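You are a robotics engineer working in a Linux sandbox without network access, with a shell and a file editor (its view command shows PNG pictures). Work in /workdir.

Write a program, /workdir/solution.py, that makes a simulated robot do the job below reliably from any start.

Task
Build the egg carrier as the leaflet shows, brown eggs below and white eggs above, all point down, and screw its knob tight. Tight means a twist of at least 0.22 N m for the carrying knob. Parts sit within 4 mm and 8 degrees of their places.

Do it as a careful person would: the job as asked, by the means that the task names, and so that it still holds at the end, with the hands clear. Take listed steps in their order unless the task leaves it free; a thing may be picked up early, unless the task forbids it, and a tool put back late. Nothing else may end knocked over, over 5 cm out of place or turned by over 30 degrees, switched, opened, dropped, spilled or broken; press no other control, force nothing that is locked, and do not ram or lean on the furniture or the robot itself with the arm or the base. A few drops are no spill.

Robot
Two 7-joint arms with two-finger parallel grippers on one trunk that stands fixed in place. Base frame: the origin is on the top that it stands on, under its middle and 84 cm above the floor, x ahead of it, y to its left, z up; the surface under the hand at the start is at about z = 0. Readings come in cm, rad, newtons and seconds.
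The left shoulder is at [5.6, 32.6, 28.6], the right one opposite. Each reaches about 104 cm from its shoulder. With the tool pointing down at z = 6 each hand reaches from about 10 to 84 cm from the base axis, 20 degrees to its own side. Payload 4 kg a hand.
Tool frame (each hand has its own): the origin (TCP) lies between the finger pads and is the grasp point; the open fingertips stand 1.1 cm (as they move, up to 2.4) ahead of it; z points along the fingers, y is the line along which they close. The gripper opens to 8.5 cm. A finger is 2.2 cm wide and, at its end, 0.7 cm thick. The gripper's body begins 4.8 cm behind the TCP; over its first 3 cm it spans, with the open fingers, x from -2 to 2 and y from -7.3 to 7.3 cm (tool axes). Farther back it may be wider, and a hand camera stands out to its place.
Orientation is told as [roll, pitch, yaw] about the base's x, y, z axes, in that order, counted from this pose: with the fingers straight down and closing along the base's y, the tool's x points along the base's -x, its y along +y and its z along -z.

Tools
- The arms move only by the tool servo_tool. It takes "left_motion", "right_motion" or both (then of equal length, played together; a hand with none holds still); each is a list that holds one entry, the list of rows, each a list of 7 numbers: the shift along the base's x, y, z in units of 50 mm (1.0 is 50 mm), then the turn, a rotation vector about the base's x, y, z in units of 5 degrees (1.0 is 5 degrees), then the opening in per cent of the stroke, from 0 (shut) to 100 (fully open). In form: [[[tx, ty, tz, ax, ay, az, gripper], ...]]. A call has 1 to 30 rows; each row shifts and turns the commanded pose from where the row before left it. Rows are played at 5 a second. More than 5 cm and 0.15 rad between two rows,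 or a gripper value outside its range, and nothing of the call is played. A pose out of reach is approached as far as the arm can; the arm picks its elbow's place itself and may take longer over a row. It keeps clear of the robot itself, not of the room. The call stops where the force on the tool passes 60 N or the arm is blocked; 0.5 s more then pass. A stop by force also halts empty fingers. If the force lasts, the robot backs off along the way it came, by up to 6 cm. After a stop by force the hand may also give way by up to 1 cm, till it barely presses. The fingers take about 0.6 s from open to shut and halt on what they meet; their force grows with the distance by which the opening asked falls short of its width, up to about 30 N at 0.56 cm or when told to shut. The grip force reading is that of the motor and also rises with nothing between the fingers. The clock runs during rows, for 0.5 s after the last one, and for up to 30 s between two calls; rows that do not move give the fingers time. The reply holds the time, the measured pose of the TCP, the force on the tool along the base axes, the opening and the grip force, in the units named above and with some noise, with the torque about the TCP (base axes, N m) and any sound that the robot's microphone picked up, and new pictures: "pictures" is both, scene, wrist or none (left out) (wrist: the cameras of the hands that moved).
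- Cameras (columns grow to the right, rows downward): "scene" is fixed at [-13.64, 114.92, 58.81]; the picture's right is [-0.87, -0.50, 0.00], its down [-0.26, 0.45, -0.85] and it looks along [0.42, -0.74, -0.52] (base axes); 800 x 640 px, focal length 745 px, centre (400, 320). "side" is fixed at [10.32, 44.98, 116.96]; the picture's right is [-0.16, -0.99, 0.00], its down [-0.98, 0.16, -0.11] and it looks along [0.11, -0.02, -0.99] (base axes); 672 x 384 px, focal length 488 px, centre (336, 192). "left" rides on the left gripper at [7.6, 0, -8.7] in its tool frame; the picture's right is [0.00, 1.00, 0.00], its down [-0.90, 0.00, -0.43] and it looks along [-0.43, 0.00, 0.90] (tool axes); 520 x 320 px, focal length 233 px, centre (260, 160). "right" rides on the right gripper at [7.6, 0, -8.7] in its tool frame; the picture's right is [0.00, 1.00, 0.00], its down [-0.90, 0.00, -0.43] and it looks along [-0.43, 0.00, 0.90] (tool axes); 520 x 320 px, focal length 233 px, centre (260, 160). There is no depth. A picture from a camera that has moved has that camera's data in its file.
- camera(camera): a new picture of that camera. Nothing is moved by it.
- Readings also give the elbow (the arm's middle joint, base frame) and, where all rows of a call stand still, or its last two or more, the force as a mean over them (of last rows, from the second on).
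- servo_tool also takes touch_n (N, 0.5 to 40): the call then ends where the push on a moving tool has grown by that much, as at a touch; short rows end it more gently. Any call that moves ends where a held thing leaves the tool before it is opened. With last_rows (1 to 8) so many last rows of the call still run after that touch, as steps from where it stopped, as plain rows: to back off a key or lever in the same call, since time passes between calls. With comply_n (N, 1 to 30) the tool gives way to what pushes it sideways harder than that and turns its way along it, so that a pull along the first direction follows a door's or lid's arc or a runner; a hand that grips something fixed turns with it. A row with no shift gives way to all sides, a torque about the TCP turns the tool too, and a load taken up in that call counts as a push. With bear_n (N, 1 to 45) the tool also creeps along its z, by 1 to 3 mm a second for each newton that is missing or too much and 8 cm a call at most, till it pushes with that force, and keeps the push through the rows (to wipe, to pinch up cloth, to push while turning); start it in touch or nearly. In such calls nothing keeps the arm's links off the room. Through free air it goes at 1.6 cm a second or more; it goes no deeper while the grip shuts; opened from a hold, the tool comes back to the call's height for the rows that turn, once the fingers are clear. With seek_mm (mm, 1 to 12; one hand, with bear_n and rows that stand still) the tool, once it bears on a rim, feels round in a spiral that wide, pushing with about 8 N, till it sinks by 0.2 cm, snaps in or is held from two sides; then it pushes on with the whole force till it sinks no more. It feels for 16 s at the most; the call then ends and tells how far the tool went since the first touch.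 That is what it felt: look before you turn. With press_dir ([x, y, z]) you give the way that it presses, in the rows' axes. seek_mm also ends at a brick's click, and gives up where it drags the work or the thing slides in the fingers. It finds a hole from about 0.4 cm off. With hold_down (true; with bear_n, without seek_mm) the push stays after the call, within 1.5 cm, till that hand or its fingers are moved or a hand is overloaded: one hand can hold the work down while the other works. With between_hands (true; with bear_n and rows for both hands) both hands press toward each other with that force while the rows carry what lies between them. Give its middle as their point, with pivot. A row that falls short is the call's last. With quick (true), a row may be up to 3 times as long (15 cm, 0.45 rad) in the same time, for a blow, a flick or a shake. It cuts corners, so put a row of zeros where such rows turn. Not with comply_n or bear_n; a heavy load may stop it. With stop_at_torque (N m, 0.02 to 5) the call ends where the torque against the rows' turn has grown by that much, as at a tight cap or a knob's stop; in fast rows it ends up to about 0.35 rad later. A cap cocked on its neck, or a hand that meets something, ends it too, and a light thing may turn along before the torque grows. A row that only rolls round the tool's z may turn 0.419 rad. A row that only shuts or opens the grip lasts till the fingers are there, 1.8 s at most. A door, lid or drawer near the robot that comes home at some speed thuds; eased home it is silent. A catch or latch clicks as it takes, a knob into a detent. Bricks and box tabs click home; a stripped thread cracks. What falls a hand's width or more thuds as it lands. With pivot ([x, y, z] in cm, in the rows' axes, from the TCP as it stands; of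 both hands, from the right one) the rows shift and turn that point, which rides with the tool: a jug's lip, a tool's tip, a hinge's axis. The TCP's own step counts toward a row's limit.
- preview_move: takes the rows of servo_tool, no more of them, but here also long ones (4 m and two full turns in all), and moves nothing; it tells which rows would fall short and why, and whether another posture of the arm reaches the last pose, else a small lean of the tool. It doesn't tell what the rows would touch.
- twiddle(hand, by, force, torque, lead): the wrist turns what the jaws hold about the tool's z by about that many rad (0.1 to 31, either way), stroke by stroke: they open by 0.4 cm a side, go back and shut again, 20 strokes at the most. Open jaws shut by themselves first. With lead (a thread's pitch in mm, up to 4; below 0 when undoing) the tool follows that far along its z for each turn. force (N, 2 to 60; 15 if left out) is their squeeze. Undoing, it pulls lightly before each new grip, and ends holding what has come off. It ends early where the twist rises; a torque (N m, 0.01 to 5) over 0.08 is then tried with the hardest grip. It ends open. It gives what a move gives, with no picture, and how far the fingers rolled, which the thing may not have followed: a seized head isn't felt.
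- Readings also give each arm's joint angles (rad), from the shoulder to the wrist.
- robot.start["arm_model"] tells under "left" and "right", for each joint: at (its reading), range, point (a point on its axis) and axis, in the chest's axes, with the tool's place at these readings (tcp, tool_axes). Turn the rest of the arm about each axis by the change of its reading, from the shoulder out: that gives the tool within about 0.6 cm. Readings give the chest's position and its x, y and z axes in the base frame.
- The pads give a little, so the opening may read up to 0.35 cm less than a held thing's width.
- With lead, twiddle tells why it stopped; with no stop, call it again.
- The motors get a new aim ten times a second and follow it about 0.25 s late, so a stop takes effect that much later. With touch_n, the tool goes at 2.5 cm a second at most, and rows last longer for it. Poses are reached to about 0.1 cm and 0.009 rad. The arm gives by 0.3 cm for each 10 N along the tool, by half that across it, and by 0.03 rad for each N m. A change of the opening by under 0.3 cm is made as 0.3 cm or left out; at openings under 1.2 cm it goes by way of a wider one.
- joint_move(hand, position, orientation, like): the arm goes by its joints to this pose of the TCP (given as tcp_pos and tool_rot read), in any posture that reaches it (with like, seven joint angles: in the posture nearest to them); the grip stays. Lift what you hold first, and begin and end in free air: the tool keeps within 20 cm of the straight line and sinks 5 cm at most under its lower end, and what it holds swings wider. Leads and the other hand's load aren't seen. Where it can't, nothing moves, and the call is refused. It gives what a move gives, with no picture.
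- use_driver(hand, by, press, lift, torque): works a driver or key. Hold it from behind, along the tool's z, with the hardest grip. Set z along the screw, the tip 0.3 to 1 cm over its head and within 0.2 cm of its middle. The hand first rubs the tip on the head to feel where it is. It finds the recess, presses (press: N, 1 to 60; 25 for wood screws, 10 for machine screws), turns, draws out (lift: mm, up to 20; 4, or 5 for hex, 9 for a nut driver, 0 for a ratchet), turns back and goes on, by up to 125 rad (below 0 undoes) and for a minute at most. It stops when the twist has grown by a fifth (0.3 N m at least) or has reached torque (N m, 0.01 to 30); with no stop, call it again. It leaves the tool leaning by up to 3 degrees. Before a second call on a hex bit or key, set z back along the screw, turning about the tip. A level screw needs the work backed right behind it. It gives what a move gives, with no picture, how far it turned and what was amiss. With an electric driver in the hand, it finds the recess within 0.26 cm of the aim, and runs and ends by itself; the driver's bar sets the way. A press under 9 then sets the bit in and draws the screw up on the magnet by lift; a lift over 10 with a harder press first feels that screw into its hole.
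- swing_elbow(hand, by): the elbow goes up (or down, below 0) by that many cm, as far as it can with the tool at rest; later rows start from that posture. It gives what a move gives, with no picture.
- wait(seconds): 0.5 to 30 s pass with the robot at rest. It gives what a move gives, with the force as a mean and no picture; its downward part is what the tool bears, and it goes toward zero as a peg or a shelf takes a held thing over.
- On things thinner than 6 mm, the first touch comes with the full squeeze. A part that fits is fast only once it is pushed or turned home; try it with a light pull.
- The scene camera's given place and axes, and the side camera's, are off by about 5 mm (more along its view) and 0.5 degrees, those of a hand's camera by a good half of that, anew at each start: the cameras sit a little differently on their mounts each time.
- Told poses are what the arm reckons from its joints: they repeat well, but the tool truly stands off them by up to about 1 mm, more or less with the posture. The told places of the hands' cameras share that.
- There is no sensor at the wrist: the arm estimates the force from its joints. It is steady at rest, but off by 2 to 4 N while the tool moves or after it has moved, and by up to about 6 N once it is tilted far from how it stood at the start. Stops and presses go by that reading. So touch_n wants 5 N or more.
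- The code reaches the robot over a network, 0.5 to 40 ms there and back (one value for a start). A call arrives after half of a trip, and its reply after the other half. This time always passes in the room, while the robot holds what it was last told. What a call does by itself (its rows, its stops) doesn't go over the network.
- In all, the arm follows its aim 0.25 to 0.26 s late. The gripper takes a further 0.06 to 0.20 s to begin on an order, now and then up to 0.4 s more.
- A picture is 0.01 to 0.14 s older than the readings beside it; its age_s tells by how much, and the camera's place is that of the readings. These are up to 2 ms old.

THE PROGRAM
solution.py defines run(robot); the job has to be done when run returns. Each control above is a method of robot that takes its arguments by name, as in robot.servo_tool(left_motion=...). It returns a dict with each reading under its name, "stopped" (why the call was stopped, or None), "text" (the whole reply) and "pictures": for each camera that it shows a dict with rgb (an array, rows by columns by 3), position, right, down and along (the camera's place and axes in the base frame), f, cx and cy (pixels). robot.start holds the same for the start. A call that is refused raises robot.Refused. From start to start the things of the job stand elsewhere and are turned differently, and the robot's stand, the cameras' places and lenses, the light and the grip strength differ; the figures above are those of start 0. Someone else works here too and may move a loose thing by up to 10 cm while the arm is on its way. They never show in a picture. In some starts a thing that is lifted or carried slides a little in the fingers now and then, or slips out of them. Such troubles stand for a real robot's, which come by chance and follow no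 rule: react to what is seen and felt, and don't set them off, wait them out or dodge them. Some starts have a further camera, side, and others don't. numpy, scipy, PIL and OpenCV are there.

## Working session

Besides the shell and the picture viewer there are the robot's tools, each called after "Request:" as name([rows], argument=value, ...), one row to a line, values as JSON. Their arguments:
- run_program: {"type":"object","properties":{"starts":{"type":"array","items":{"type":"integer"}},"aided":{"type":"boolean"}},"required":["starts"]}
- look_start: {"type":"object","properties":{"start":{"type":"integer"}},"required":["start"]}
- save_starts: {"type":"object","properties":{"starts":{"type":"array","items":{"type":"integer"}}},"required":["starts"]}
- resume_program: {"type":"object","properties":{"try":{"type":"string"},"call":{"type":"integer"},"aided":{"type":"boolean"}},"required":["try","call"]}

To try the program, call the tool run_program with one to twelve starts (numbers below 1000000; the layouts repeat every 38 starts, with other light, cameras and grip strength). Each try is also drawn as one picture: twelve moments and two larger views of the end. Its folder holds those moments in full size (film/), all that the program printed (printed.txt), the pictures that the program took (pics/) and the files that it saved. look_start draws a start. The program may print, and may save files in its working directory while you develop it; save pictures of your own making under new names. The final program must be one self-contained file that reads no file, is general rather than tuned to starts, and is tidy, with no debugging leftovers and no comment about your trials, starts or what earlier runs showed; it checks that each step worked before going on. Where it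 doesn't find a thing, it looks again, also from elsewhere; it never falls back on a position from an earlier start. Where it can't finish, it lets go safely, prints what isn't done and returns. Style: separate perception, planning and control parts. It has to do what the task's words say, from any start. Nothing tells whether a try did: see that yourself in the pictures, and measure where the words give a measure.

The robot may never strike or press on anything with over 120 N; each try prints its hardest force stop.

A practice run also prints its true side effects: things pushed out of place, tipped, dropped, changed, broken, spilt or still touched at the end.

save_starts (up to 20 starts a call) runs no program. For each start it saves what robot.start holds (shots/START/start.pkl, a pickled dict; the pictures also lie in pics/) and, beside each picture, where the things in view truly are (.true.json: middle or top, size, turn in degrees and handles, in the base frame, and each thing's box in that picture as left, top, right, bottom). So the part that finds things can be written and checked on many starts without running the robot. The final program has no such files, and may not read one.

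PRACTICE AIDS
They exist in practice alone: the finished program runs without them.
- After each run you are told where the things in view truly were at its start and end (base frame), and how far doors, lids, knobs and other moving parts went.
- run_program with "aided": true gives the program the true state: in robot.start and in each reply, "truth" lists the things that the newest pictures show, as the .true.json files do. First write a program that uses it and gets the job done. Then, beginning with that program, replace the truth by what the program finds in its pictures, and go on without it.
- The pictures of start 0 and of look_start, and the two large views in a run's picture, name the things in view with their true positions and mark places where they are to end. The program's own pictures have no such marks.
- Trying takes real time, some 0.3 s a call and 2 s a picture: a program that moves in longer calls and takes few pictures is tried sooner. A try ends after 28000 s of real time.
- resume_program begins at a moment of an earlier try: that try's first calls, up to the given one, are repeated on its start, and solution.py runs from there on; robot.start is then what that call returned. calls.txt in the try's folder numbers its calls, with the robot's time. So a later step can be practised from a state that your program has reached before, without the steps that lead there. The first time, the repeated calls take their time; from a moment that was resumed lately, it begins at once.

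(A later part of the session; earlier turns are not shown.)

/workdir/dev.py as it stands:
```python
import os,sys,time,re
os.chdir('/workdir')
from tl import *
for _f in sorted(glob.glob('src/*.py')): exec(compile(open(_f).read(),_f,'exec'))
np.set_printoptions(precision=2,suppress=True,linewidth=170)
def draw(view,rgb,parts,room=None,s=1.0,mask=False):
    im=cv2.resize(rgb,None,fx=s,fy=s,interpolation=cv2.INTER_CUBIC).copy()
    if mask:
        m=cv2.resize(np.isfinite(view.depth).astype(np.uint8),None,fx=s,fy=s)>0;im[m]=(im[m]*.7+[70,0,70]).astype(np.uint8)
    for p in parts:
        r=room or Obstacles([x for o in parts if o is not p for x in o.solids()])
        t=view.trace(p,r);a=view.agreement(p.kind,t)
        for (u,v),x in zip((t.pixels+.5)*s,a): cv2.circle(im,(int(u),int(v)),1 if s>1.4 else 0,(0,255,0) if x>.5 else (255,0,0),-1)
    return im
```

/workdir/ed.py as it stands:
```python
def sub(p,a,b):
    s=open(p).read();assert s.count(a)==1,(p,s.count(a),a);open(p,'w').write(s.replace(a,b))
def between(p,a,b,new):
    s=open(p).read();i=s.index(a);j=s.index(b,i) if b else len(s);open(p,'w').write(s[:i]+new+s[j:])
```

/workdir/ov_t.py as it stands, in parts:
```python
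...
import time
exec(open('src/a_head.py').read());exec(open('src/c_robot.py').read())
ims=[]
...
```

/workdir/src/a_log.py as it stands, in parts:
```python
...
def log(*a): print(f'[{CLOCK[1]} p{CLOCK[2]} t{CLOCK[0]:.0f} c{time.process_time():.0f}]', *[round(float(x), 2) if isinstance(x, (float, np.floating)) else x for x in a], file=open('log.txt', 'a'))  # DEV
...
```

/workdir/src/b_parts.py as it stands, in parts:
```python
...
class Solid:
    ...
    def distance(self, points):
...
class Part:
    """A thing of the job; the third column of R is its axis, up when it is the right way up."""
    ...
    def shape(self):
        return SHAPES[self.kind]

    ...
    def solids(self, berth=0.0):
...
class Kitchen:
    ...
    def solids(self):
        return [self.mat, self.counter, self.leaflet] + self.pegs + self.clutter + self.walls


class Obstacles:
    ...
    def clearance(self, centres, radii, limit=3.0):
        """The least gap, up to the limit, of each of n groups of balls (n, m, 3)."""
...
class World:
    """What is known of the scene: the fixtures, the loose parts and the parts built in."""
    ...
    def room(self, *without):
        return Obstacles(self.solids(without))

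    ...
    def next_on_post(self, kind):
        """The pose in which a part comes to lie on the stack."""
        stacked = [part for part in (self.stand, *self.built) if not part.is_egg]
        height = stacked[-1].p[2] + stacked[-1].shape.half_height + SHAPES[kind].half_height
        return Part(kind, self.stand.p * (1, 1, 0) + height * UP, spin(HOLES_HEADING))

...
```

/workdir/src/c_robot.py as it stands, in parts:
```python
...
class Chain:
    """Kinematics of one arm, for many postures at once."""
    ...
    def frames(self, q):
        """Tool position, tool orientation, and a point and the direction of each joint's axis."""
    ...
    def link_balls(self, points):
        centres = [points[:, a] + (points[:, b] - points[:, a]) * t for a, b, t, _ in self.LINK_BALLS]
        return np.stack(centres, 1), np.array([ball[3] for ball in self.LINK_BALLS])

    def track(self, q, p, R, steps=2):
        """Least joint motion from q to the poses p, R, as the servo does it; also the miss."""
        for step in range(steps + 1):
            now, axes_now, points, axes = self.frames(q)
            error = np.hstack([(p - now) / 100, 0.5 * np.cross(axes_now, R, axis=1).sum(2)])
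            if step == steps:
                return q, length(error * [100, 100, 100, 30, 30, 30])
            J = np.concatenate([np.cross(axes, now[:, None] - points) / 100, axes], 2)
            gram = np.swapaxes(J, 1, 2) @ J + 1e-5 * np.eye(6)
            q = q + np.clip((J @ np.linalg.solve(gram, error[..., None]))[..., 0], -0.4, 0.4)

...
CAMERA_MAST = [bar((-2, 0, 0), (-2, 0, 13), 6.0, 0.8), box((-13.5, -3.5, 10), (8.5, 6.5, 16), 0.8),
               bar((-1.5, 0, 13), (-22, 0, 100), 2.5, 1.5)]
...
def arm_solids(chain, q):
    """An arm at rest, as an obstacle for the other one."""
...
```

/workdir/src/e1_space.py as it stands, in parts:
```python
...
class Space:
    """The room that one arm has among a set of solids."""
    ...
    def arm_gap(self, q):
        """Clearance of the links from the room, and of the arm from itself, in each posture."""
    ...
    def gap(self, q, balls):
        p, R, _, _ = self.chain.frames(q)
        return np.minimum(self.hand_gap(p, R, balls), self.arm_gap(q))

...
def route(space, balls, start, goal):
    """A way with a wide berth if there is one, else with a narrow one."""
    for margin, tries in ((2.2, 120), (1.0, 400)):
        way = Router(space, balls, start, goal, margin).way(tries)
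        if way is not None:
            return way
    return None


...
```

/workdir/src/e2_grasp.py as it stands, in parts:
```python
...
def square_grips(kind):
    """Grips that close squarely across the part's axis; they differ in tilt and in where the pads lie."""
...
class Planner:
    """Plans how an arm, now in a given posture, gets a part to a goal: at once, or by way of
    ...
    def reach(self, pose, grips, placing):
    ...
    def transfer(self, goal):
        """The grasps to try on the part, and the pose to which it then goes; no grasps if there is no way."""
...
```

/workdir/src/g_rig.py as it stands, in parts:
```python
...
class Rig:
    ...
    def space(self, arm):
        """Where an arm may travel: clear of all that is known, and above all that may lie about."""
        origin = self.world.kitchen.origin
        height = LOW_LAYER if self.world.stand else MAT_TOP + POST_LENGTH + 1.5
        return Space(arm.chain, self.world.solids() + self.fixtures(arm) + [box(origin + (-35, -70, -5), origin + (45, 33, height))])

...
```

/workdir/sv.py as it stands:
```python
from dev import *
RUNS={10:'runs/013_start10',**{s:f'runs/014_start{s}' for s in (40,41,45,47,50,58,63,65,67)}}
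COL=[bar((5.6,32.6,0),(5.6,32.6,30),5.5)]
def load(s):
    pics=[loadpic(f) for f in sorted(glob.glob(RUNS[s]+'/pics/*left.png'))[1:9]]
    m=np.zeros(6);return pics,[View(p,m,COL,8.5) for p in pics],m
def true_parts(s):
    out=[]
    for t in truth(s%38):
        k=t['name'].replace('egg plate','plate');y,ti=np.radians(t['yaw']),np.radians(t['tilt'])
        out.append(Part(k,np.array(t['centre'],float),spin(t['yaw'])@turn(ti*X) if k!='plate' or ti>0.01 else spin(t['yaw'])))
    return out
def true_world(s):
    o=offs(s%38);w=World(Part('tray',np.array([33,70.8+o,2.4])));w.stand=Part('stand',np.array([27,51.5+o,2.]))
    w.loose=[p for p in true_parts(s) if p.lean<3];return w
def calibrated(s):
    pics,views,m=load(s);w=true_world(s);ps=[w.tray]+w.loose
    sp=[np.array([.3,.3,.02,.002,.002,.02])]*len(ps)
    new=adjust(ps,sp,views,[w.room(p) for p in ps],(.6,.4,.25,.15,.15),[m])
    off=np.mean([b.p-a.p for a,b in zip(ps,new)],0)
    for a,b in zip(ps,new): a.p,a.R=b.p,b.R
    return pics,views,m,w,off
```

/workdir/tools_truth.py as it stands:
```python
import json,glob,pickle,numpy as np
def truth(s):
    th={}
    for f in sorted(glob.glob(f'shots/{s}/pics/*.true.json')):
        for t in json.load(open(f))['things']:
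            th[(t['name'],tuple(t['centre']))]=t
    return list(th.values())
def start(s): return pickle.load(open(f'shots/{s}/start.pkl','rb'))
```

View /workdir/runs/015_start0/film.png

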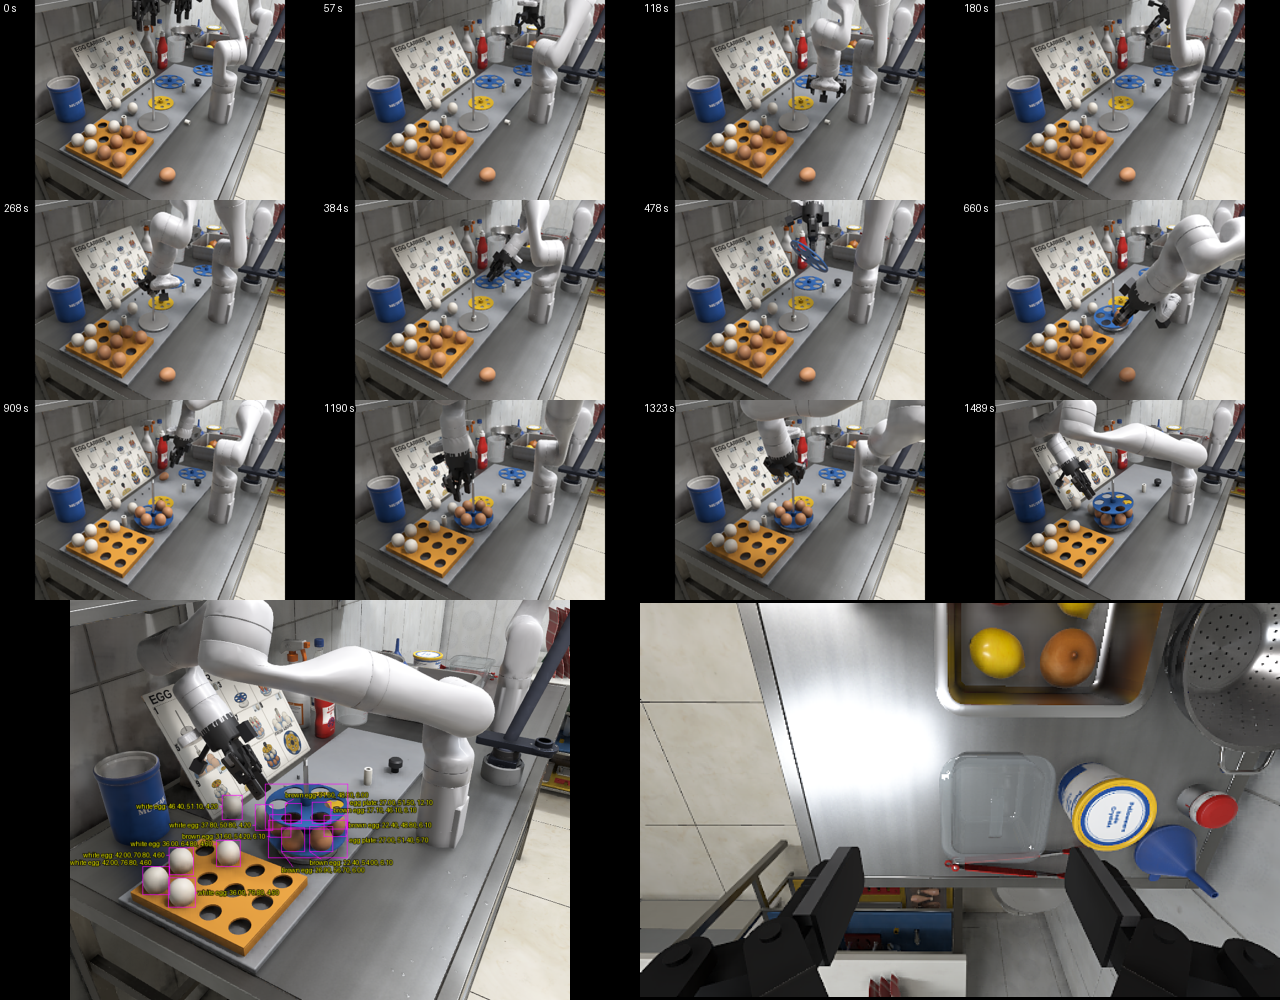

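```bash
cd /workdir && cat > t12.py <<'EOF'
from sv import *
st=start(0);ch=Chain(st['arm_model']['left'],np.array([0,0,28.6]))
L=open('runs/015_start0/log.txt').read().split('\n')
w=true_world(0);K=w.kitchen
for a,b in zip(L,L[1:]):
    if 'leant' in a and 'no way' in b:
        q=np.array(re.findall(r'\[([^\[\]]*)\]',b)[1].split(),float)
        p,R,pts,_=ch.frames(q);c,r=ch.link_balls(pts)
        d=[(s.distance(c[0])-r) for s in K.walls+[K.leaflet]];k,j=np.unravel_index(np.argmin(d),np.shape(d))
        print(a[:6],re.search(r'left (\w+) leant',a)[1],q,'elbow',pts[0,3].round(0),'j5',pts[0,4].round(0),'wrist',pts[0,5].round(0),'wall',k,'ball',j,round(np.min(d),1))
print(ch.links, ch.low, ch.high)
EOF
python t12.py
```

```text
[66 p1 forearm [ 0.48  1.31 -0.96  1.06  0.21  1.56  0.87] elbow [42. 15. 40.] j5 [46. -4. 33.] wrist [ 48. -14.  29.] wall 1 ball 4 -1.2
[82 p2 wrist [-0.78  0.1  -0.43  1.76  0.26  1.4  -1.44] elbow [ 8. 36. 70.] j5 [27. 42. 65.] wrist [37. 46. 62.] wall 0 ball 9 -2.1
[99 p2 forearm [ 0.36  0.65 -0.22  1.88 -0.26  1.27  1.11] elbow [30. 25. 62.] j5 [39. 16. 45.] wrist [44. 12. 37.] wall 1 ball 8 -1.0
[100 p forearm [ 0.34  0.65 -0.23  1.85 -0.26  1.27  1.14] elbow [30. 25. 62.] j5 [40. 16. 46.] wrist [45. 12. 38.] wall 1 ball 8 -1.7
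[102 p forearm [ 0.17  0.64 -0.52  1.87 -0.04  1.    1.3 ] elbow [31. 29. 63.] j5 [39. 17. 47.] wrist [43. 12. 40.] wall 1 ball 8 -2.7
[114 p forearm [-0.26  0.14 -0.04  1.7   0.29  1.72 -1.15] elbow [12. 35. 70.] j5 [31. 39. 65.] wrist [41. 41. 62.] wall 0 ball 9 -5.7
[115 p forearm [-0.26  0.14 -0.03  1.69  0.3   1.72 -1.15] elbow [12. 35. 70.] j5 [31. 39. 65.] wrist [41. 41. 62.] wall 0 ball 9 -6.0
[131 p forearm [ 0.27  0.69 -0.47  1.8   0.06  1.16  1.12] elbow [32. 27. 61.] j5 [39. 14. 46.] wrist [44.  8. 39.] wall 1 ball 8 -2.1
[132 p forearm [ 0.26  0.69 -0.5   1.8   0.04  1.16  1.16] elbow [32. 27. 61.] j5 [39. 14. 46.] wrist [43.  8. 39.] wall 1 ball 8 -2.3
[144 p forearm [-0.38  0.14 -0.12  1.69  0.41  1.68 -1.19] elbow [11. 36. 70.] j5 [31. 40. 65.] wrist [41. 43. 62.] wall 0 ball 9 -5.8
[145 p forearm [-0.38  0.14 -0.12  1.69  0.41  1.66 -1.21] elbow [11. 36. 70.] j5 [31. 40. 65.] wrist [41. 43. 62.] wall 0 ball 9 -5.8
[161 p forearm [ 0.26  0.64 -0.4   1.84 -0.27  1.2   0.92] elbow [30. 27. 62.] j5 [39. 16. 47.] wrist [44. 11. 39.] wall 1 ball 8 -2.8
[163 p forearm [ 0.25  0.51 -0.5   1.88 -0.06  1.12  1.31] elbow [26. 29. 65.] j5 [35. 16. 52.] wrist [40. 10. 44.] wall 1 ball 9 -2.6
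[165 p forearm [ 0.27  0.89 -0.9   1.66  0.06  1.19  0.91] elbow [37. 25. 55.] j5 [39.  7. 45.] wrist [40. -2. 39.] wall 1 ball 4 -1.7
[176 p forearm [-0.18  0.21 -0.08  2.05  0.56  1.54 -0.96] elbow [14. 35. 70.] j5 [31. 36. 57.] wrist [39. 37. 50.] wall 1 ball 9 -1.9
[177 p forearm [-0.18  0.21 -0.08  2.04  0.53  1.55 -0.96] elbow [14. 35. 70.] j5 [31. 36. 57.] wrist [39. 37. 50.] wall 1 ball 9 -2.1
[192 p forearm [ 0.38  0.81 -0.29  1.8  -0.12  1.44  0.64] elbow [34. 22. 58.] j5 [41. 13. 41.] wrist [45.  8. 32.] wall 1 ball 6 -1.3
[196 p forearm [ 0.16  0.39 -0.57  1.77 -0.09  1.11  1.36] elbow [22. 31. 68.] j5 [34. 17. 57.] wrist [40. 11. 52.] wall 1 ball 9 -3.1
[206 p forearm [-0.34  0.23  0.01  2.04  0.65  1.46 -0.8 ] elbow [15. 37. 70.] j5 [30. 42. 56.] wrist [38. 44. 49.] wall 0 ball 9 -2.7
[207 p forearm [-0.33  0.23  0.02  2.04  0.64  1.47 -0.82] elbow [15. 37. 70.] j5 [30. 42. 56.] wrist [38. 44. 49.] wall 0 ball 9 -2.7
[482 p wrist [-1.12  0.54 -0.68  1.9   0.49  1.16 -1.7 ] elbow [15. 52. 65.] j5 [30. 55. 51.] wrist [38. 57. 44.] wall 0 ball 9 -2.5
[655 p forearm [-0.9   1.21 -1.23  1.43  0.87  1.92 -0.95] elbow [30. 64. 44.] j5 [48. 56. 39.] wrist [57. 52. 36.] wall 0 ball 5 0.5
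[[-0.    0.54 12.83]
 [ 0.01  0.64 21.04]
 [-0.   -0.64 21.04]
 [ 0.01 -0.65 20.84]
 [-0.   -0.01 10.6 ]
 [ 0.   -0.02 16.75]
 [ 0.01 -0.01 14.2 ]] [-3.05 -2.2  -3.05  0.03 -3.05 -2.04 -3.05] [3.05 2.2  3.05 2.53 3.05 2.04 3.05]
```

```bash
cd /workdir && ls runs/015_start0/film; python -c "
from tl import *
ims=[np.array(Image.open(f).convert('RGB')) for f in sorted(glob.glob('runs/015_start0/film/*.png'))]
print([i.shape for i in ims])"; cat room3.py | head -30
```

```text
00_0s.png
01_57s.png
02_118s.png
03_180s.png
04_268s.png
05_384s.png
06_478s.png
07_660s.png
08_909s.png
09_1190s.png
10_1323s.png
11_1489s.png
[(400, 640, 3), (400, 640, 3), (400, 640, 3), (400, 640, 3), (400, 640, 3), (400, 640, 3), (400, 640, 3), (400, 640, 3), (400, 640, 3), (400, 640, 3), (400, 640, 3), (400, 640, 3)]
from tl import *
np.set_printoptions(precision=1,suppress=True)
c=roomcam(17,'left');print('panel foot',onz(c,258,118,-84),onz(c,460,118,-84))
c2=roomcam(19,'side')
A=onz(c,258,118,-84)
for z in (0,30,60):print(proj(c,A*[1,1,0]+[0,0,z]),proj(c2,A*[1,1,0]+[0,0,z]))
P=lambda s,n:start(s)['pictures'][n]
# mast: planes through its image line
def plane(c,a,b):
    n=np.cross(ray(c,*a),ray(c,*b));n/=np.linalg.norm(n);return n,n@c['position']
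L=[plane(P(8,'scene'),(717,329),(800,105)),plane(P(19,'side'),(447,178),(527,0)),plane(P(4,'scene'),(660,192),(730,10)),plane(P(3,'side'),(597,335),(655,384))]
for z in (13,40,70):
    A=np.array([n[:2] for n,d in L]);b=np.array([d-n[2]*z for n,d in L]);print(z,np.linalg.lstsq(A,b,rcond=None)[:2])
print('bracket',onz(P(3,'side'),583,303,13),onz(P(3,'side'),611,303,13),tri([(P(0,'scene'),780,238),(P(8,'scene'),797,332),(P(4,'scene'),733,200)]))
m=np.array([0.02,0.061,-0.27,-0.002,-0.001,0.001])
c=loadpic('runs/003_start0/pics/015_left.png');d=loadpic('runs/003_start0/pics/010_left.png')
f=lambda c,u,v,z=0:onz(c,520-(u%936)/1.8,320-(v%576)/1.8,z)
print('leaf foot',f(c,275,1008,.3),f(d,1520,1008,.3),'canister foot',f(c,180,943),f(c,272,900),f(c,100,915),'ketchup',f(d,1770,1012),f(d,1652,965,1))
c=roomcam(3,'side');print('jug',onz(c,559,108,15.5),onz(c,535,108,15.5),onz(c,612,96,14),onz(c,548,104,0))
c=roomcam(14,'side');
c=roomcam(10,'side');print('can',tri([(roomcam(10,'side'),341,20),(roomcam(0,'scene'),91,262)]))
```

```bash
cd /workdir && cat > t13.py <<'EOF'
from sv import *
st=start(0);ch=Chain(st['arm_model']['left'],np.array([0,0,28.6]))
w=true_world(0);K=w.kitchen
sp=Space(ch,w.solids())
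for q in ([ 0.17,0.71,-0.41,1.57,-0.2,1.34,1.28],[-0.44,0.36,-0.05,1.7,0.37,1.61,-1.22],[ 0.14,1.13,-0.91,1.15,0.17,1.58,0.94]):
    q=np.array([q]);print(sp.arm_gap(q),ch.frames(q)[2][0].round(0).tolist())
print(K.origin,[(s.p,s.half) for s in K.walls])
S=json.loads(open('runs/015_start0/states.txt').readline());print(S['fixed'])
EOF
python t13.py; grep -n "def solids" -A3 src/b_parts.py | head -30
```

```text
[-8.32] [[6.0, 33.0, 16.0], [6.0, 34.0, 29.0], [20.0, 32.0, 45.0], [33.0, 29.0, 61.0], [46.0, 18.0, 48.0], [52.0, 12.0, 42.0], [43.0, 9.0, 29.0]]
[-11.35] [[6.0, 33.0, 16.0], [6.0, 33.0, 29.0], [12.0, 37.0, 48.0], [19.0, 40.0, 68.0], [36.0, 46.0, 58.0], [45.0, 50.0, 53.0], [36.0, 52.0, 40.0]]
[-9.08] [[6.0, 33.0, 16.0], [6.0, 34.0, 29.0], [25.0, 32.0, 38.0], [44.0, 28.0, 47.0], [54.0, 11.0, 41.0], [59.0, 3.0, 37.0], [48.0, 1.0, 25.0]]
[27.  51.5  0. ] [(array([56.35, 69.25, 93.25]), (np.float64(15.649999999999999), np.float64(28.25), np.float64(46.75))), (array([ 57.25, -11.  ,  92.75]), (np.float64(14.75), np.float64(52.5), np.float64(47.25))), (array([63.5, 41.5, 41.5]), (np.float64(8.5), np.float64(3.0), np.float64(5.5))), (array([79. , 51.5, 65. ]), (np.float64(8.0), np.float64(200.0), np.float64(75.0))), (array([ 59.25, 153.75,  28.  ]), (np.float64(12.75), np.float64(57.75), np.float64(112.0)))]
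[['tray', [32.94642712203621, 70.74117978045881, 2.38103768710152], [[0.9999995515099392, 0.00057441258588061, 0.000753014011419719], [-0.0005748859327148937, 0.9999996372234536, 0.000628537291329066], [-0.0007526526985130618, -0.0006289699065986403, 0.9999995189552704]]], ['stand', [26.934986267882806, 51.41532365933598, 1.9672163858289224], [[0.9999994952725658, -3.089811104795362e-05, 0.001004240967131334], [3.072453050401075e-05, 0.9999999845872842, 0.00017286247117401723], [-0.0010042462927770837, -0.00017283152909335786, 0.9999994808091882]]]]
169:    def solids(self, berth=0.0):
170-        if self.is_egg:
171-            half = self.shape.radius, self.shape.radius, self.shape.half_height - 0.05
172-            return [Solid("egg", self.at(0.12 * UP), half, self.R, berth)]
--
226:    def solids(self):
227-        return [self.mat, self.counter, self.leaflet] + self.pegs + self.clutter + self.walls
228-
229-
--
275:    def solids(self, without=()):
276-        return self.kitchen.solids() + [s for part in self.parts() if part not in without for s in part.solids()]
277-
278-    def room(self, *without):
```

```bash
cd /workdir && cat > st.py <<'EOF'
from sv import *
def state(run,call):
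    S=[json.loads(l) for l in open(glob.glob(f'runs/{run}*/states.txt')[0])]
    s=[s for s in S if s['call']<=call][-1]
    load=lambda key:[Part(k,np.array(p),np.array(R)) for k,p,R in s[key]]
    w=World(load('fixed')[0]);w.stand,w.loose,w.built=load('fixed')[1],load('loose'),load('built')
    ch={k:Chain(s['arm_model'][k],np.array(s['chest'])) for k in ('left','right')}
    q={k:np.array(s['readings'][k+'_joint angles']) for k in ch}
    return w,ch['left'],q['left'],CAMERA_MAST+arm_solids(ch['right'],q['right']),np.array(s['mount'])
log=lambda *a:print(*a)
EOF
cat > t13.py <<'EOF'
from st import *
w,ch,q,fx,m=state('015',96)
part=[p for p in w.loose if p.kind=='plate'][1]
pl=Planner(w,ch,q,fx,part);g,t=pl.transfer(w.next_on_post('plate'))
sp=Space(ch,pl.solids)
for x in g: print(x.q,x.p,sp.arm_gap(x.q[None]))
EOF
python t13.py; sed -n '/def arm_gap/,/def gap/p' src/e1_space.py
```

```text
[ 0.17  0.71 -0.41  1.57 -0.2   1.34  1.28] [38.12 15.36  4.77] [-8.34]
[-0.22  1.16 -1.11  1.38  0.45  1.66 -2.22] [38.68 17.45  4.77] [-7.23]
[ 0.11  0.68 -0.39  1.61 -0.23  1.29  1.35] [38.24 15.83  4.91] [-8.12]
[ 0.17  0.53 -0.53  1.72 -0.09  1.12  1.4 ] [38.1  15.89  4.91] [-8.7]
    def arm_gap(self, q):
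        """Clearance of the links from the room, and of the arm from itself, in each posture."""
        p, R, points, _ = self.chain.frames(q)
        centres, radii = self.chain.link_balls(points)
        hand = carried(HAND_ROUGH, p, R)
        upper = length(hand[:, :, None] - centres[:, None, :5]) - HAND_ROUGH[:, 3:] - radii[:5]
        return np.min([self.room.clearance(centres, radii), self.own.clearance(centres[:, 7:], radii[7:]),
                       upper.min((1, 2))], 0)

    def gap(self, q, balls):
```

```bash
cd /workdir && cat >> t13.py <<'EOF'
r=pl.reach(part,square_grips('plate'),False)
t,s=np.nonzero(np.isfinite(r.costs).any(1));print(len(t),np.sort(sp.arm_gap(r.q[t,s]))[:10],np.sort([sp.arm_gap(x[None])[0] for x in r.q[t,s]])[:10])
Q=r.q[t,s];c,rad=ch.link_balls(ch.frames(Q)[2]);print(np.sort(sp.room.clearance(c,rad))[:5],len(sp.room.solids))
EOF
python t13.py | tail -2; sed -n '/def clearance/,/def hide/p' src/b_parts.py; sed -n '/def _rate_arm/,/@property/p' src/e2_grasp.py
```

```text
118 [0.73 0.73 0.74 0.78 0.79 0.79 0.81 1.01 1.06 1.18] [0.73 0.73 0.74 0.78 0.79 0.79 0.81 1.01 1.06 1.18]
[0.73 0.73 0.74 0.78 0.79] 55
    def clearance(self, centres, radii, limit=3.0):
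        """The least gap, up to the limit, of each of n groups of balls (n, m, 3)."""
        gaps = np.full(len(centres), limit)
        if not len(centres):
            return gaps
        reach = np.broadcast_to(radii, centres.shape[1:2]) + limit
        low, high = (centres - reach[:, None]).min(1), (centres + reach[:, None]).max(1)
        near = ((low[:, None] < self.high) & (high[:, None] > self.low)).all(2)
        for k in np.flatnonzero(near.any(0)):
            rows, solid = near[:, k], self.solids[k]
            gaps[rows] = np.minimum(gaps[rows], (solid.distance(centres[rows]) - radii).min(1) - solid.berth)
        return gaps

    def hide(self, points, eye):
    def _rate_arm(self, space, now):
        t, s = np.nonzero(np.isfinite(self.costs).any(1))
        p, R = self.p[t, self.costs[t, :, s].argmin(1), s], self.R[t, s]
        index, q = self.chain.postures(p + self.rise * UP, R, swivels=(-75, -50, -25, 0, 25, 50, 75), slack=0.1)
        best = np.full(self.q.shape[:2], np.inf)
        if len(q):
            _, gap, slack = space.follow(q, [(p[index] + share * self.rise * UP, R[index]) for share in (0.5, 0.0)])
            cost = (0.3 * joint_distance(q, now) + 0.5 * awkwardness(self.chain, q) + 1.5 / np.maximum(gap, 0.1) - 0.5
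                    + 8 * np.maximum(0.25 - slack, 0) + np.where((gap > 0.6) & (slack > 0.08), 0, np.inf))
            order = np.argsort(-cost)
            best[t[index[order]], s[index[order]]] = cost[order]
            self.q[t[index[order]], s[index[order]]] = q[order]
        self.costs += best[:, None]

    @property
```

```bash
cd /workdir && python - <<'EOF'
from ed import *
sub('src/c_robot.py','np.cross(axes_now, R, axis=1).sum(2)','np.cross(axes_now, R, axis=-2).sum(-1)')
sub('src/e1_space.py','''    for margin, tries in ((2.2, 120), (1.0, 400)):
''','''    if space.gap(goal[None], balls)[0] < -0.3:
        return None
    for margin, tries in ((2.2, 120), (1.0, 400)):
''')
EOF
python t13.py | head -4; sed -n '170,400p' runs/015_start0/log.txt | grep -vE "no way|options|refused|  arm |PLACE" | sed -E 's/ p[0-9]+ t([0-9]+) c[0-9]+\] +/ t\1] /; s/ +/ /g; s/\[ /[/g' | cut -c1-200 | head -130
```

```text
[0.97 0.75 0.   1.77 0.6  1.26 0.48] [38.12 15.36  4.77] [3.]
[-0.92  1.31 -1.45  2.03  0.69  0.86 -2.05] [38.68 17.45  4.77] [3.]
[0.91 0.66 0.   1.84 0.56 1.14 0.55] [38.24 15.83  4.91] [3.]
[0.97 0.6  0.   1.98 0.71 1.01 0.6 ] [38.1  15.89  4.91] [3.]
[233 t623] post seen [0.01 0.01 -0. ]
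[233 t623] hover tool lean 45.04 q [1.55 -0.39 1.8 1.66 0.53 1.87 -2.39]
[237 t634] in hand plate [26.93 51.44 6.29] lean 2.0 yaw 28.7 (err [-0.07 -0.06 -0.01] true 2 yaw 29.0) slid [0.03 -0.01 -0.02] [0.06 -0.12 0.12] presence 0.74 misfit 0.35
[239 t638] seated 0.08 tool off plan [0.03 0.11 0.06]
[242 t642] built plate [26.94 51.4 5.79] lean 0.5 yaw 28.7 (err [-0.06 -0.1 0.09] true 0 yaw 29.0) off [0.01 -0.01 0.12] presence 0.88 1
[242 t642] take brown egg [23.92 64.74 4.62] lean 0.1 (err [-0.08 -0.06 0.02] true 0) 4 to goal
[245 t649] locate brown egg [23.97 64.72 4.59] lean 0.0 (err [-0.03 -0.08 -0.01] true 0) moved [0.05 -0.02 -0.03] presence 0.76
[248 t656] locate brown egg [23.99 64.73 4.63] lean 0.0 (err [-0.01 -0.07 0.03] true 0) moved [0.02 0.01 0.04] presence 0.76
[249 t656] gripped 4.24 tool lean 37.3 q [0.74 -1.26 1.84 2.16 0.9 0.69 -2.23]
[253 t664] in hand brown egg [19.27 53.49 17.8 ] lean 62.9 (err [-0.03 -0.11 -0.2 ] true 61) slid [-0.18 -0.06 0.16] [-0.07 1.84 0. ] presence 0.85 misfit 0.14
[253 t664] on post plate [26.97 51.38 5.69] lean 0.6 yaw 28.5 (err [-0.03 -0.12 -0.01] true 0 yaw 29.0) misfits [0.15 0.63 0.64]
[255 t664] in hand brown egg [18.99 54.05 18.28] lean 64.4 (err [-0.01 -0.15 -0.22] true 62) slid [0. 0.03 0.02] [0.19 1.16 -0. ] presence 0.87 misfit 0.12
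[255 t664] on post plate [26.97 51.37 5.69] lean 1.3 yaw 28.4 (err [-0.03 -0.13 -0.01] true 0 yaw 29.0) misfits [0.16 0.68 0.65]
[255 t664] hover tool lean 40.32 q [1.65 -0.57 1.94 2.06 0.66 1.47 -2.4 ]
[260 t674] built brown egg [22.23 49.02 5.71] lean 7.8 (err [0.03 -0.18 -0.09] true 6) off [-0.05 0.13 -0.4 ] presence 0.8 1
[266 t698] built brown egg [22.16 49.08 5.85] lean 8.3 (err [-0.04 -0.12 0.05] true 6) off [-0.11 0.18 -0.27] presence 0.83 2
[266 t698] take brown egg [29.94 64.73 4.59] lean 0.1 (err [-0.06 -0.07 -0.01] true 0) 4 to goal
[270 t707] locate brown egg [29.96 64.68 4.6 ] lean 0.1 (err [-0.04 -0.12 0. ] true 0) moved [0.02 -0.06 0.01] presence 0.76
[273 t712] locate brown egg [29.94 64.69 4.62] lean 0.1 (err [-0.06 -0.11 0.02] true 0) moved [-0.02 0.01 0.02] presence 0.78
[274 t713] gripped 4.29 tool lean 7.51 q [-0.43 0.61 0.72 2.16 -0.9 0.54 -2.11]
[278 t721] in hand brown egg [31.35 53.9 13.03] lean 10.4 (err [-0.05 -0.2 -0.07] true 11) slid [-0.27 -0.03 0.08] [-0.06 -0.54 0. ] presence 0.8 misfit 0.23
[278 t721] on post plate [26.93 51.35 5.7 ] lean 3.1 yaw 26.0 (err [-0.07 -0.15 -0.1 ] true 4 yaw 26.0) misfits [0.31 0.32 0.76]
[278 t721] hover tool lean 7.0 q [0.1 0.49 1. 2.05 -0.38 0.94 -0.47]
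[281 t728] turned 4.05 got 4.05
[284 t730] built brown egg [31.53 54.22 6.15] lean 5.7 (err [-0.07 -0.08 0.05] true 0) off [0.01 0.15 0.03] presence 0.9 1
[284 t730] take brown egg [29.94 70.72 4.63] lean 0.1 (err [-0.06 -0.08 0.03] true 0) 4 to goal
[287 t735] locate brown egg [29.99 70.69 4.59] lean 0.0 (err [-0.01 -0.11 -0.01] true 0) moved [0.05 -0.03 -0.04] presence 0.76
[290 t740] locate brown egg [29.97 70.68 4.61] lean 0.0 (err [-0.03 -0.12 0.01] true 0) moved [-0.02 -0.01 0.01] presence 0.78
[291 t741] gripped 4.29 tool lean 7.62 q [-0.69 0.74 0.62 1.82 -0.71 0.88 -0.65]
[295 t747] in hand brown egg [26.66 56.69 13.28] lean 14.0 (err [-0.04 -0.11 -0.02] true 15) slid [0.01 -0.07 -0.07] [-0.93 -1.17 0. ] presence 0.76 misfit 0.18
[295 t747] on post plate [26.94 51.46 5.69] lean 0.5 yaw 30.8 (err [-0.06 -0.14 -0.01] true 0 yaw 31.0) misfits [0.55 0.84 0.83]
[295 t747] hover tool lean 6.57 q [-0.68 0.32 0.09 2.08 0.09 0.84 -1.9 ]
[300 t755] built brown egg [26.78 56.83 6.21] lean 3.3 (err [-0.12 0.03 0.31] true 1) off [-0.08 0.12 0.1 ] presence 0.94 1
[300 t755] take brown egg [29.94 76.73 4.59] lean 0.1 (err [-0.06 0.03 -0.01] true 0) 4 to goal
[303 t761] locate brown egg [29.9 76.65 4.6 ] lean 0.1 (err [-0.1 -0.05 -0. ] true 0) moved [-0.04 -0.08 0.01] presence 0.72
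[306 t766] locate brown egg [29.96 76.67 4.62] lean 0.1 (err [-0.04 -0.03 0.02] true 0) moved [0.05 0.02 0.02] presence 0.73
[307 t767] gripped 4.24 tool lean 7.51 q [-1.09 0.68 0.04 1.78 -0.18 0.58 -2.39]
[308 t768] SLIPPED [29.76 76.6 11.5 ] 3.92 stopped in row 4 (left hand): the held thing left the tool; the commanded pose is now the measured one
[308 t768] LOST [29.76 76.6 11.5 ]
[316 t795] found 13.0 ['brown egg [29.87 76.64 4.55] lean 0.1 (err [-0.03 -0.06 -0.05] true 2)'] missing []
[316 t795] take brown egg [29.87 76.64 4.55] lean 0.1 (err [-0.03 -0.06 -0.05] true 2) 4 to goal
[318 t798] locate brown egg [29.91 76.68 4.59] lean 0.1 (err [0.01 -0.02 -0.01] true 2) moved [0.03 0.03 0.04] presence 0.68
[321 t803] locate brown egg [29.89 76.66 4.57] lean 0.1 (err [-0.01 -0.04 -0.03] true 2) moved [-0.02 -0.02 -0.02] presence 0.74
[322 t805] gripped 4.29 tool lean 7.22 q [-1.09 0.68 0.04 1.78 -0.17 0.59 -2.4 ]
[326 t817] in hand brown egg [26.81 45.98 13.13] lean 3.6 (err [-0.09 -0.02 -0.07] true 4) slid [-0.15 0.06 0.03] [-1.89 -3.91 -0.09] presence 0.88 misfit 0.11
[326 t817] on post plate [26.93 51.44 5.65] lean 2.1 yaw 30.9 (err [-0.07 -0.06 -0.05] true 2 yaw 31.0) misfits [0.43 0.86 0.7 ]
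[329 t819] in hand brown egg [27.01 46.06 13.13] lean 2.2 (err [-0.09 -0.04 0.03] true 3) slid [0.06 0.03 -0.03] [1.21 -1.94 0.05] presence 0.84 misfit 0.19
[329 t819] on post plate [26.93 51.46 5.68] lean 1.7 yaw 31.0 (err [-0.07 -0.04 -0.02] true 2 yaw 31.0) misfits [0.47 0.86 0.88]
[329 t819] hover tool lean 1.43 q [-1.46 0.4 -1.23 2.29 0.57 0.84 0.62]
[332 t825] turned -0.99 got -0.99
[335 t828] built brown egg [26.95 46.04 6.18] lean 6.0 (err [-0.05 -0.16 0.08] true 4) off [0.01 -0.08 0.07] presence 0.92 1
[335 t828] take brown egg [23.93 76.73 4.6 ] lean 0.0 (err [0.03 0.03 -0. ] true 0) 4 to goal
[340 t834] locate brown egg [23.89 76.67 4.59] lean 0.1 (err [-0.01 -0.03 -0.01] true 0) moved [-0.04 -0.05 -0.01] presence 0.65
[343 t840] locate brown egg [23.89 76.68 4.62] lean 0.1 (err [-0.01 -0.02 0.02] true 0) moved [-0.01 0.01 0.03] presence 0.78
[344 t841] gripped 4.24 tool lean 15.07 q [-1.47 0.71 -0.6 1.95 1.06 0.66 1.45]
[348 t851] in hand brown egg [21.92 54.62 13.15] lean 17.8 (err [-0.08 -0.18 -0.05] true 18) slid [-0.14 -0.05 0.08] [0.77 -0.31 0.01] presence 0.86 misfit 0.15
[348 t851] on post plate [26.95 51.41 5.71] lean 0.1 yaw 30.0 (err [-0.05 0.01 0.01] true 0 yaw 30.0) misfits [0.32 0.82 0.83]
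[348 t851] hover tool lean 14.83 q [-1.3 0.4 -0.75 2.13 0.49 1.01 -1.07]
[353 t860] built brown egg [22.33 54.01 5.91] lean 4.7 (err [-0.07 -0.19 0.01] true 1) off [-0.02 -0.06 -0.21] presence 0.88 1
[360 t872] examined brown egg [9.31 72.52 2.28] lean 115.2 (err [0.01 -0.08 -0.02] true 114) was [9.28 72.53 2.36] 117.81 presence 0.86
[360 t872] take brown egg [9.31 72.52 2.28] lean 115.2 (err [0.01 -0.08 -0.02] true 114) 4 to brown egg [40.95 14.94 3.74] lean 112.0
[362 t880] locate brown egg [9.33 72.57 2.37] lean 115.1 (err [0.03 -0.03 0.07] true 114) moved [0.02 0.05 0.08] presence 0.88
[365 t886] locate brown egg [9.33 72.54 2.35] lean 114.7 (err [0.03 -0.06 0.05] true 114) moved [-0. -0.03 -0.01] presence 0.9
[366 t887] gripped 4.21 tool lean 2.54 q [-1.49 0.61 0.02 2.08 -0.05 0.4 0.38]
[371 t897] in hand brown egg [40.02 15.18 11.91] lean 125.8 (err [-0.18 -0.12 -0.19] true 127) slid [-0.2 0. 0.19] [-0.3 -2.57 0.01] presence 0.94 misfit 0.05
[371 t897] hover tool lean 19.01 q [-1.68 -1.28 -1.4 1.8 -0.95 1.51 -0.51]
[384 t921] examined brown egg [42.12 16.02 3.52] lean 115.5 (err [-0.18 -0.18 0.02] true 74) was [40.95 14.94 3.74] 112.0 presence 0.77
[384 t921] take brown egg [42.12 16.02 3.52] lean 115.5 (err [-0.18 -0.18 0.02] true 74) 4 to brown egg [40.95 14.94 3.74] lean 112.0 (err [-1.35 -1.26 0.24] true 74)
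[387 t933] locate brown egg [42.31 16.11 3.52] lean 115.6 (err [0.01 -0.09 0.02] true 74) moved [0.19 0.09 -0. ] presence 0.69
[390 t938] locate brown egg [42.21 16.18 3.51] lean 115.7 (err [-0.09 -0.02 0.01] true 74) moved [-0.1 0.07 -0. ] presence 0.67
[391 t939] gripped 4.16 tool lean 27.23 q [-1.64 -1.28 -1.73 1.93 -0.98 0.98 -0.89]
[396 t947] in hand brown egg [39.58 16.89 12.82] lean 148.7 (err [-0.22 0.09 0.52] true 67) slid [0.35 -0. -0.45] [0.09 -32.27 0.07] presence 0.65 misfit 0.54
[400 t959] no grasp at target 1
[405 t977] no grasp at target 1
[410 t989] LOST [40.74 14.78 13.14]
[417 t1006] found 13.0 ['brown egg [41.06 15. 3.4 ] lean 81.4 (err [-0.14 -0.1 -0.1 ] true 85)'] missing []
[423 t1020] examined brown egg [41.05 15.03 3.37] lean 83.2 (err [-0.15 -0.07 -0.13] true 85) was [41.06 15. 3.4 ] 81.37 presence 0.88
[423 t1020] take brown egg [41.05 15.03 3.37] lean 83.2 (err [-0.15 -0.07 -0.13] true 85) 4 to brown egg [23.95 76.75 4.58] lean 0.0
[425 t1026] locate brown egg [40.99 15.04 3.53] lean 83.2 (err [-0.21 -0.06 0.03] true 85) moved [-0.06 0.01 0.16] presence 0.78
[428 t1033] locate brown egg [41.06 15.05 3.41] lean 84.8 (err [-0.14 -0.05 -0.09] true 85) moved [0.07 0.01 -0.11] presence 0.7
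[429 t1034] gripped 4.21 tool lean 38.28 q [0.85 0.77 -0.23 2.16 1.29 0.87 0.29]
[434 t1046] in hand brown egg [23.84 76.51 11.49] lean 7.8 (err [-0.06 0.01 0.09] true 7) slid [-0.13 0.01 -0.07] [0.1 1.98 -0.03] presence 0.81 misfit 0.21
[434 t1046] hover tool lean 44.6 q [-1.28 0.76 0.63 1.93 -1.29 1.34 2.4 ]
[445 t1068] examined brown egg [23.92 76.71 4.61] lean 0.1 (err [-0.08 -0.09 0.01] true 2) was [23.95 76.75 4.58] 0.0 presence 0.76
[445 t1068] take brown egg [23.92 76.71 4.61] lean 0.1 (err [-0.08 -0.09 0.01] true 2) 4 to goal
[447 t1070] locate brown egg [23.92 76.73 4.58] lean 0.1 (err [-0.08 -0.07 -0.02] true 2) moved [-0. 0.02 -0.03] presence 0.69
[450 t1075] locate brown egg [23.91 76.72 4.61] lean 0.1 (err [-0.09 -0.08 0.01] true 2) moved [-0.01 -0. 0.03] presence 0.81
[451 t1076] gripped 4.29 tool lean 7.51 q [-0.69 0.74 0.65 1.81 -0.47 0.7 2.34]
[456 t1084] in hand brown egg [31.25 48.39 13.14] lean 10.2 (err [-0.05 -0.11 -0.06] true 11) slid [0.08 0.05 0.02] [1.12 -2.09 0.01] presence 0.83 misfit 0.12
[456 t1084] on post plate [26.87 51.4 5.68] lean 2.2 yaw 29.9 (err [-0.13 -0.1 -0.02] true 2 yaw 30.0) misfits [0.44 0.79 0.85]
[456 t1084] hover tool lean 5.56 q [-0.52 0.3 -0.03 2.1 0.09 0.85 2.01]
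[461 t1092] built brown egg [31.54 48.62 6.26] lean 2.7 (err [-0.06 -0.18 0.26] true 1) off [0.02 -0.13 0.14] presence 0.93 1
[470 t1109] on post plate [26.94 51.36 5.63] lean 0.4 yaw 29.8 (err [-0.06 -0.14 -0.07] true 0 yaw 30.0) misfits [0.28 0.82 0.83]
[470 t1109] built brown egg [22.33 48.69 6.05] lean 1.6 (err [-0.07 -0.11 -0.05] true 3) off [-0.01 -0.09 -0.07] presence 0.83 3
[470 t1109] built brown egg [31.59 54.01 6.11] lean 5.7 (err [-0.01 -0.09 0.01] true 0) off [0.06 -0.04 -0. ] presence 0.89 3
[470 t1109] built brown egg [26.96 56.67 6.06] lean 5.2 (err [-0.04 -0.03 0.06] true 2) off [0.01 -0.04 -0.06] presence 0.92 3
[470 t1109] built brown egg [26.94 46.01 6.04] lean 7.8 (err [-0.06 -0.19 -0.06] true 4) off [0.02 -0.1 -0.07] presence 0.72 3
[470 t1109] built brown egg [22.35 54.04 6.1 ] lean 4.6 (err [-0.05 -0.06 -0. ] true 1) off [-0. -0.04 -0.02] presence 0.85 3
[470 t1109] built brown egg [31.58 48.67 6.05] lean 4.0 (err [-0.02 -0.13 0.05] true 1) off [0.06 -0.09 -0.06] presence 0.8 3
[479 t1135] examined brown egg [31.53 53.97 6.12] lean 0.2 (err [-0.07 -0.13 0.02] true 0) was [31.59 54.01 6.11] 5.67 presence 0.91
[479 t1135] take brown egg [31.53 53.97 6.12] lean 0.2 (err [-0.07 -0.13 0.02] true 0) 4 to goal
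[485 t1152] locate brown egg [31.49 53.99 6.13] lean 0.0 (err [-0.11 -0.11 0.03] true 0) moved [-0.04 0.02 0.01] presence 0.86
[488 t1158] locate brown egg [31.51 54.01 6.12] lean 0.1 (err [-0.09 -0.09 0.02] true 0) moved [0.02 0.02 -0.01] presence 0.87
[489 t1159] gripped 4.24 tool lean 15.01 q [-1.63 0.91 -1.17 2.05 0.76 0.9 1.36]
[493 t1163] in hand brown egg [31.79 54.52 13.27] lean 23.5 (err [-0.01 -0.08 0.07] true 18) slid [0.03 0.07 -0.06] [-5.59 -1.67 0.03] presence 0.74 misfit 0.27
[493 t1163] on post plate [26.87 51.36 5.71] lean 0.3 yaw 29.9 (err [-0.13 -0.04 0.01] true 0 yaw 30.0) misfits [0.34 0.85 0.83]
[496 t1166] in hand brown egg [31.81 54.67 13.69] lean 24.5 (err [-0.09 -0.03 -0.01] true 23) slid [-0.06 0.03 0.06] [3.49 0.61 -0.04] presence 0.77 misfit 0.18
[496 t1166] on post plate [26.89 51.32 5.77] lean 0.6 yaw 29.9 (err [-0.11 -0.08 -0.03] true 1 yaw 30.0) misfits [0.36 0.84 0.83]
[496 t1166] hover tool lean 16.22 q [-1.89 0.54 -1.41 2.31 0.85 0.59 1.22]
[501 t1174] built brown egg [31.53 54.02 6.32] lean 2.6 (err [-0.07 -0.08 0.22] true 2) off [0.01 -0.04 0.21] presence 0.9 1
[511 t1194] examined brown egg [26.89 56.62 6.08] lean 0.2 (err [-0.11 -0.08 0.08] true 3) was [26.96 56.67 6.06] 5.17 presence 0.92
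[511 t1194] take brown egg [26.89 56.62 6.08] lean 0.2 (err [-0.11 -0.08 0.08] true 3) 4 to goal
[515 t1202] locate brown egg [26.87 56.66 6.13] lean 0.0 (err [-0.13 -0.04 0.13] true 3) moved [-0.01 0.04 0.06] presence 0.93
[518 t1208] locate brown egg [26.83 56.67 6.07] lean 0.1 (err [-0.17 -0.03 0.07] true 3) moved [-0.04 0.01 -0.06] presence 0.71
[519 t1209] gripped 4.29 tool lean 15.07 q [-1.65 0.54 -0.72 2.32 0.3 0.33 -2.14]
[524 t1216] in hand brown egg [24.25 56.34 14.15] lean 31.5 (err [-0.05 -0.06 0.05] true 32) slid [-0.07 -0.06 0.1 ] [2.5 0.18 0.02] presence 0.77 misfit 0.27
[524 t1216] on post plate [26.9 51.35 5.7 ] lean 0.6 yaw 30.4 (err [-0.1 -0.05 0. ] true 0 yaw 30.0) misfits [0.25 0.79 0.81]
[524 t1216] hover tool lean 15.39 q [-1.27 0.46 -0.81 2.04 0.56 1.1 -2.75]
[529 t1224] built brown egg [26.8 56.72 6.2 ] lean 3.1 (err [-0.2 0.02 0.2 ] true 1) off [-0.1 0.01 0.08] presence 0.93 1
[539 t1246] examined brown egg [26.94 46.04 6.09] lean 8.4 (err [-0.06 -0.16 -0.01] true 4) was [26.94 46.01 6.04] 7.79 presence 0.89
[539 t1246] take brown egg [26.94 46.04 6.09] lean 8.4 (err [-0.06 -0.16 -0.01] true 4) 3 to brown egg [23.95 70.75 4.59] lean 0.0
[543 t1258] locate brown egg [26.93 46.09 6.08] lean 7.2 (err [-0.07 -0.11 -0.02] true 4) moved [-0.01 0.05 -0.01] presence 0.82
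[546 t1263] locate brown egg [26.96 46.09 6.08] lean 7.2 (err [-0.04 -0.11 -0.02] true 4) moved [0.03 0.01 0. ] presence 0.79
[547 t1264] gripped 4.29 tool lean 10.42 q [-1.3 0.82 -1.22 2.26 0.93 1.02 -0.29]
[552 t1272] in hand brown egg [23.75 70.47 11.45] lean 5.9 (err [-0.15 -0.03 -0.05] true 5) slid [-0.09 0.06 0.11] [-1.72 -1.09 0. ] presence 0.83 misfit 0.24
[552 t1272] hover tool lean 13.97 q [-1.63 0.94 -1.23 1.71 0.99 1.47 0.68]
[562 t1290] examined brown egg [23.98 70.65 4.56] lean 0.3 (err [-0.02 -0.05 -0.04] true 2) was [23.95 70.75 4.59] 0.0 presence 0.8
[562 t1290] take brown egg [23.98 70.65 4.56] lean 0.3 (err [-0.02 -0.05 -0.04] true 2) 4 to goal
[564 t1292] locate brown egg [23.98 70.69 4.61] lean 0.1 (err [-0.02 -0.01 0.01] true 2) moved [-0. 0.04 0.05] presence 0.74
[567 t1297] locate brown egg [23.98 70.66 4.59] lean 0.0 (err [-0.02 -0.04 -0.01] true 2) moved [-0. -0.03 -0.02] presence 0.83
```

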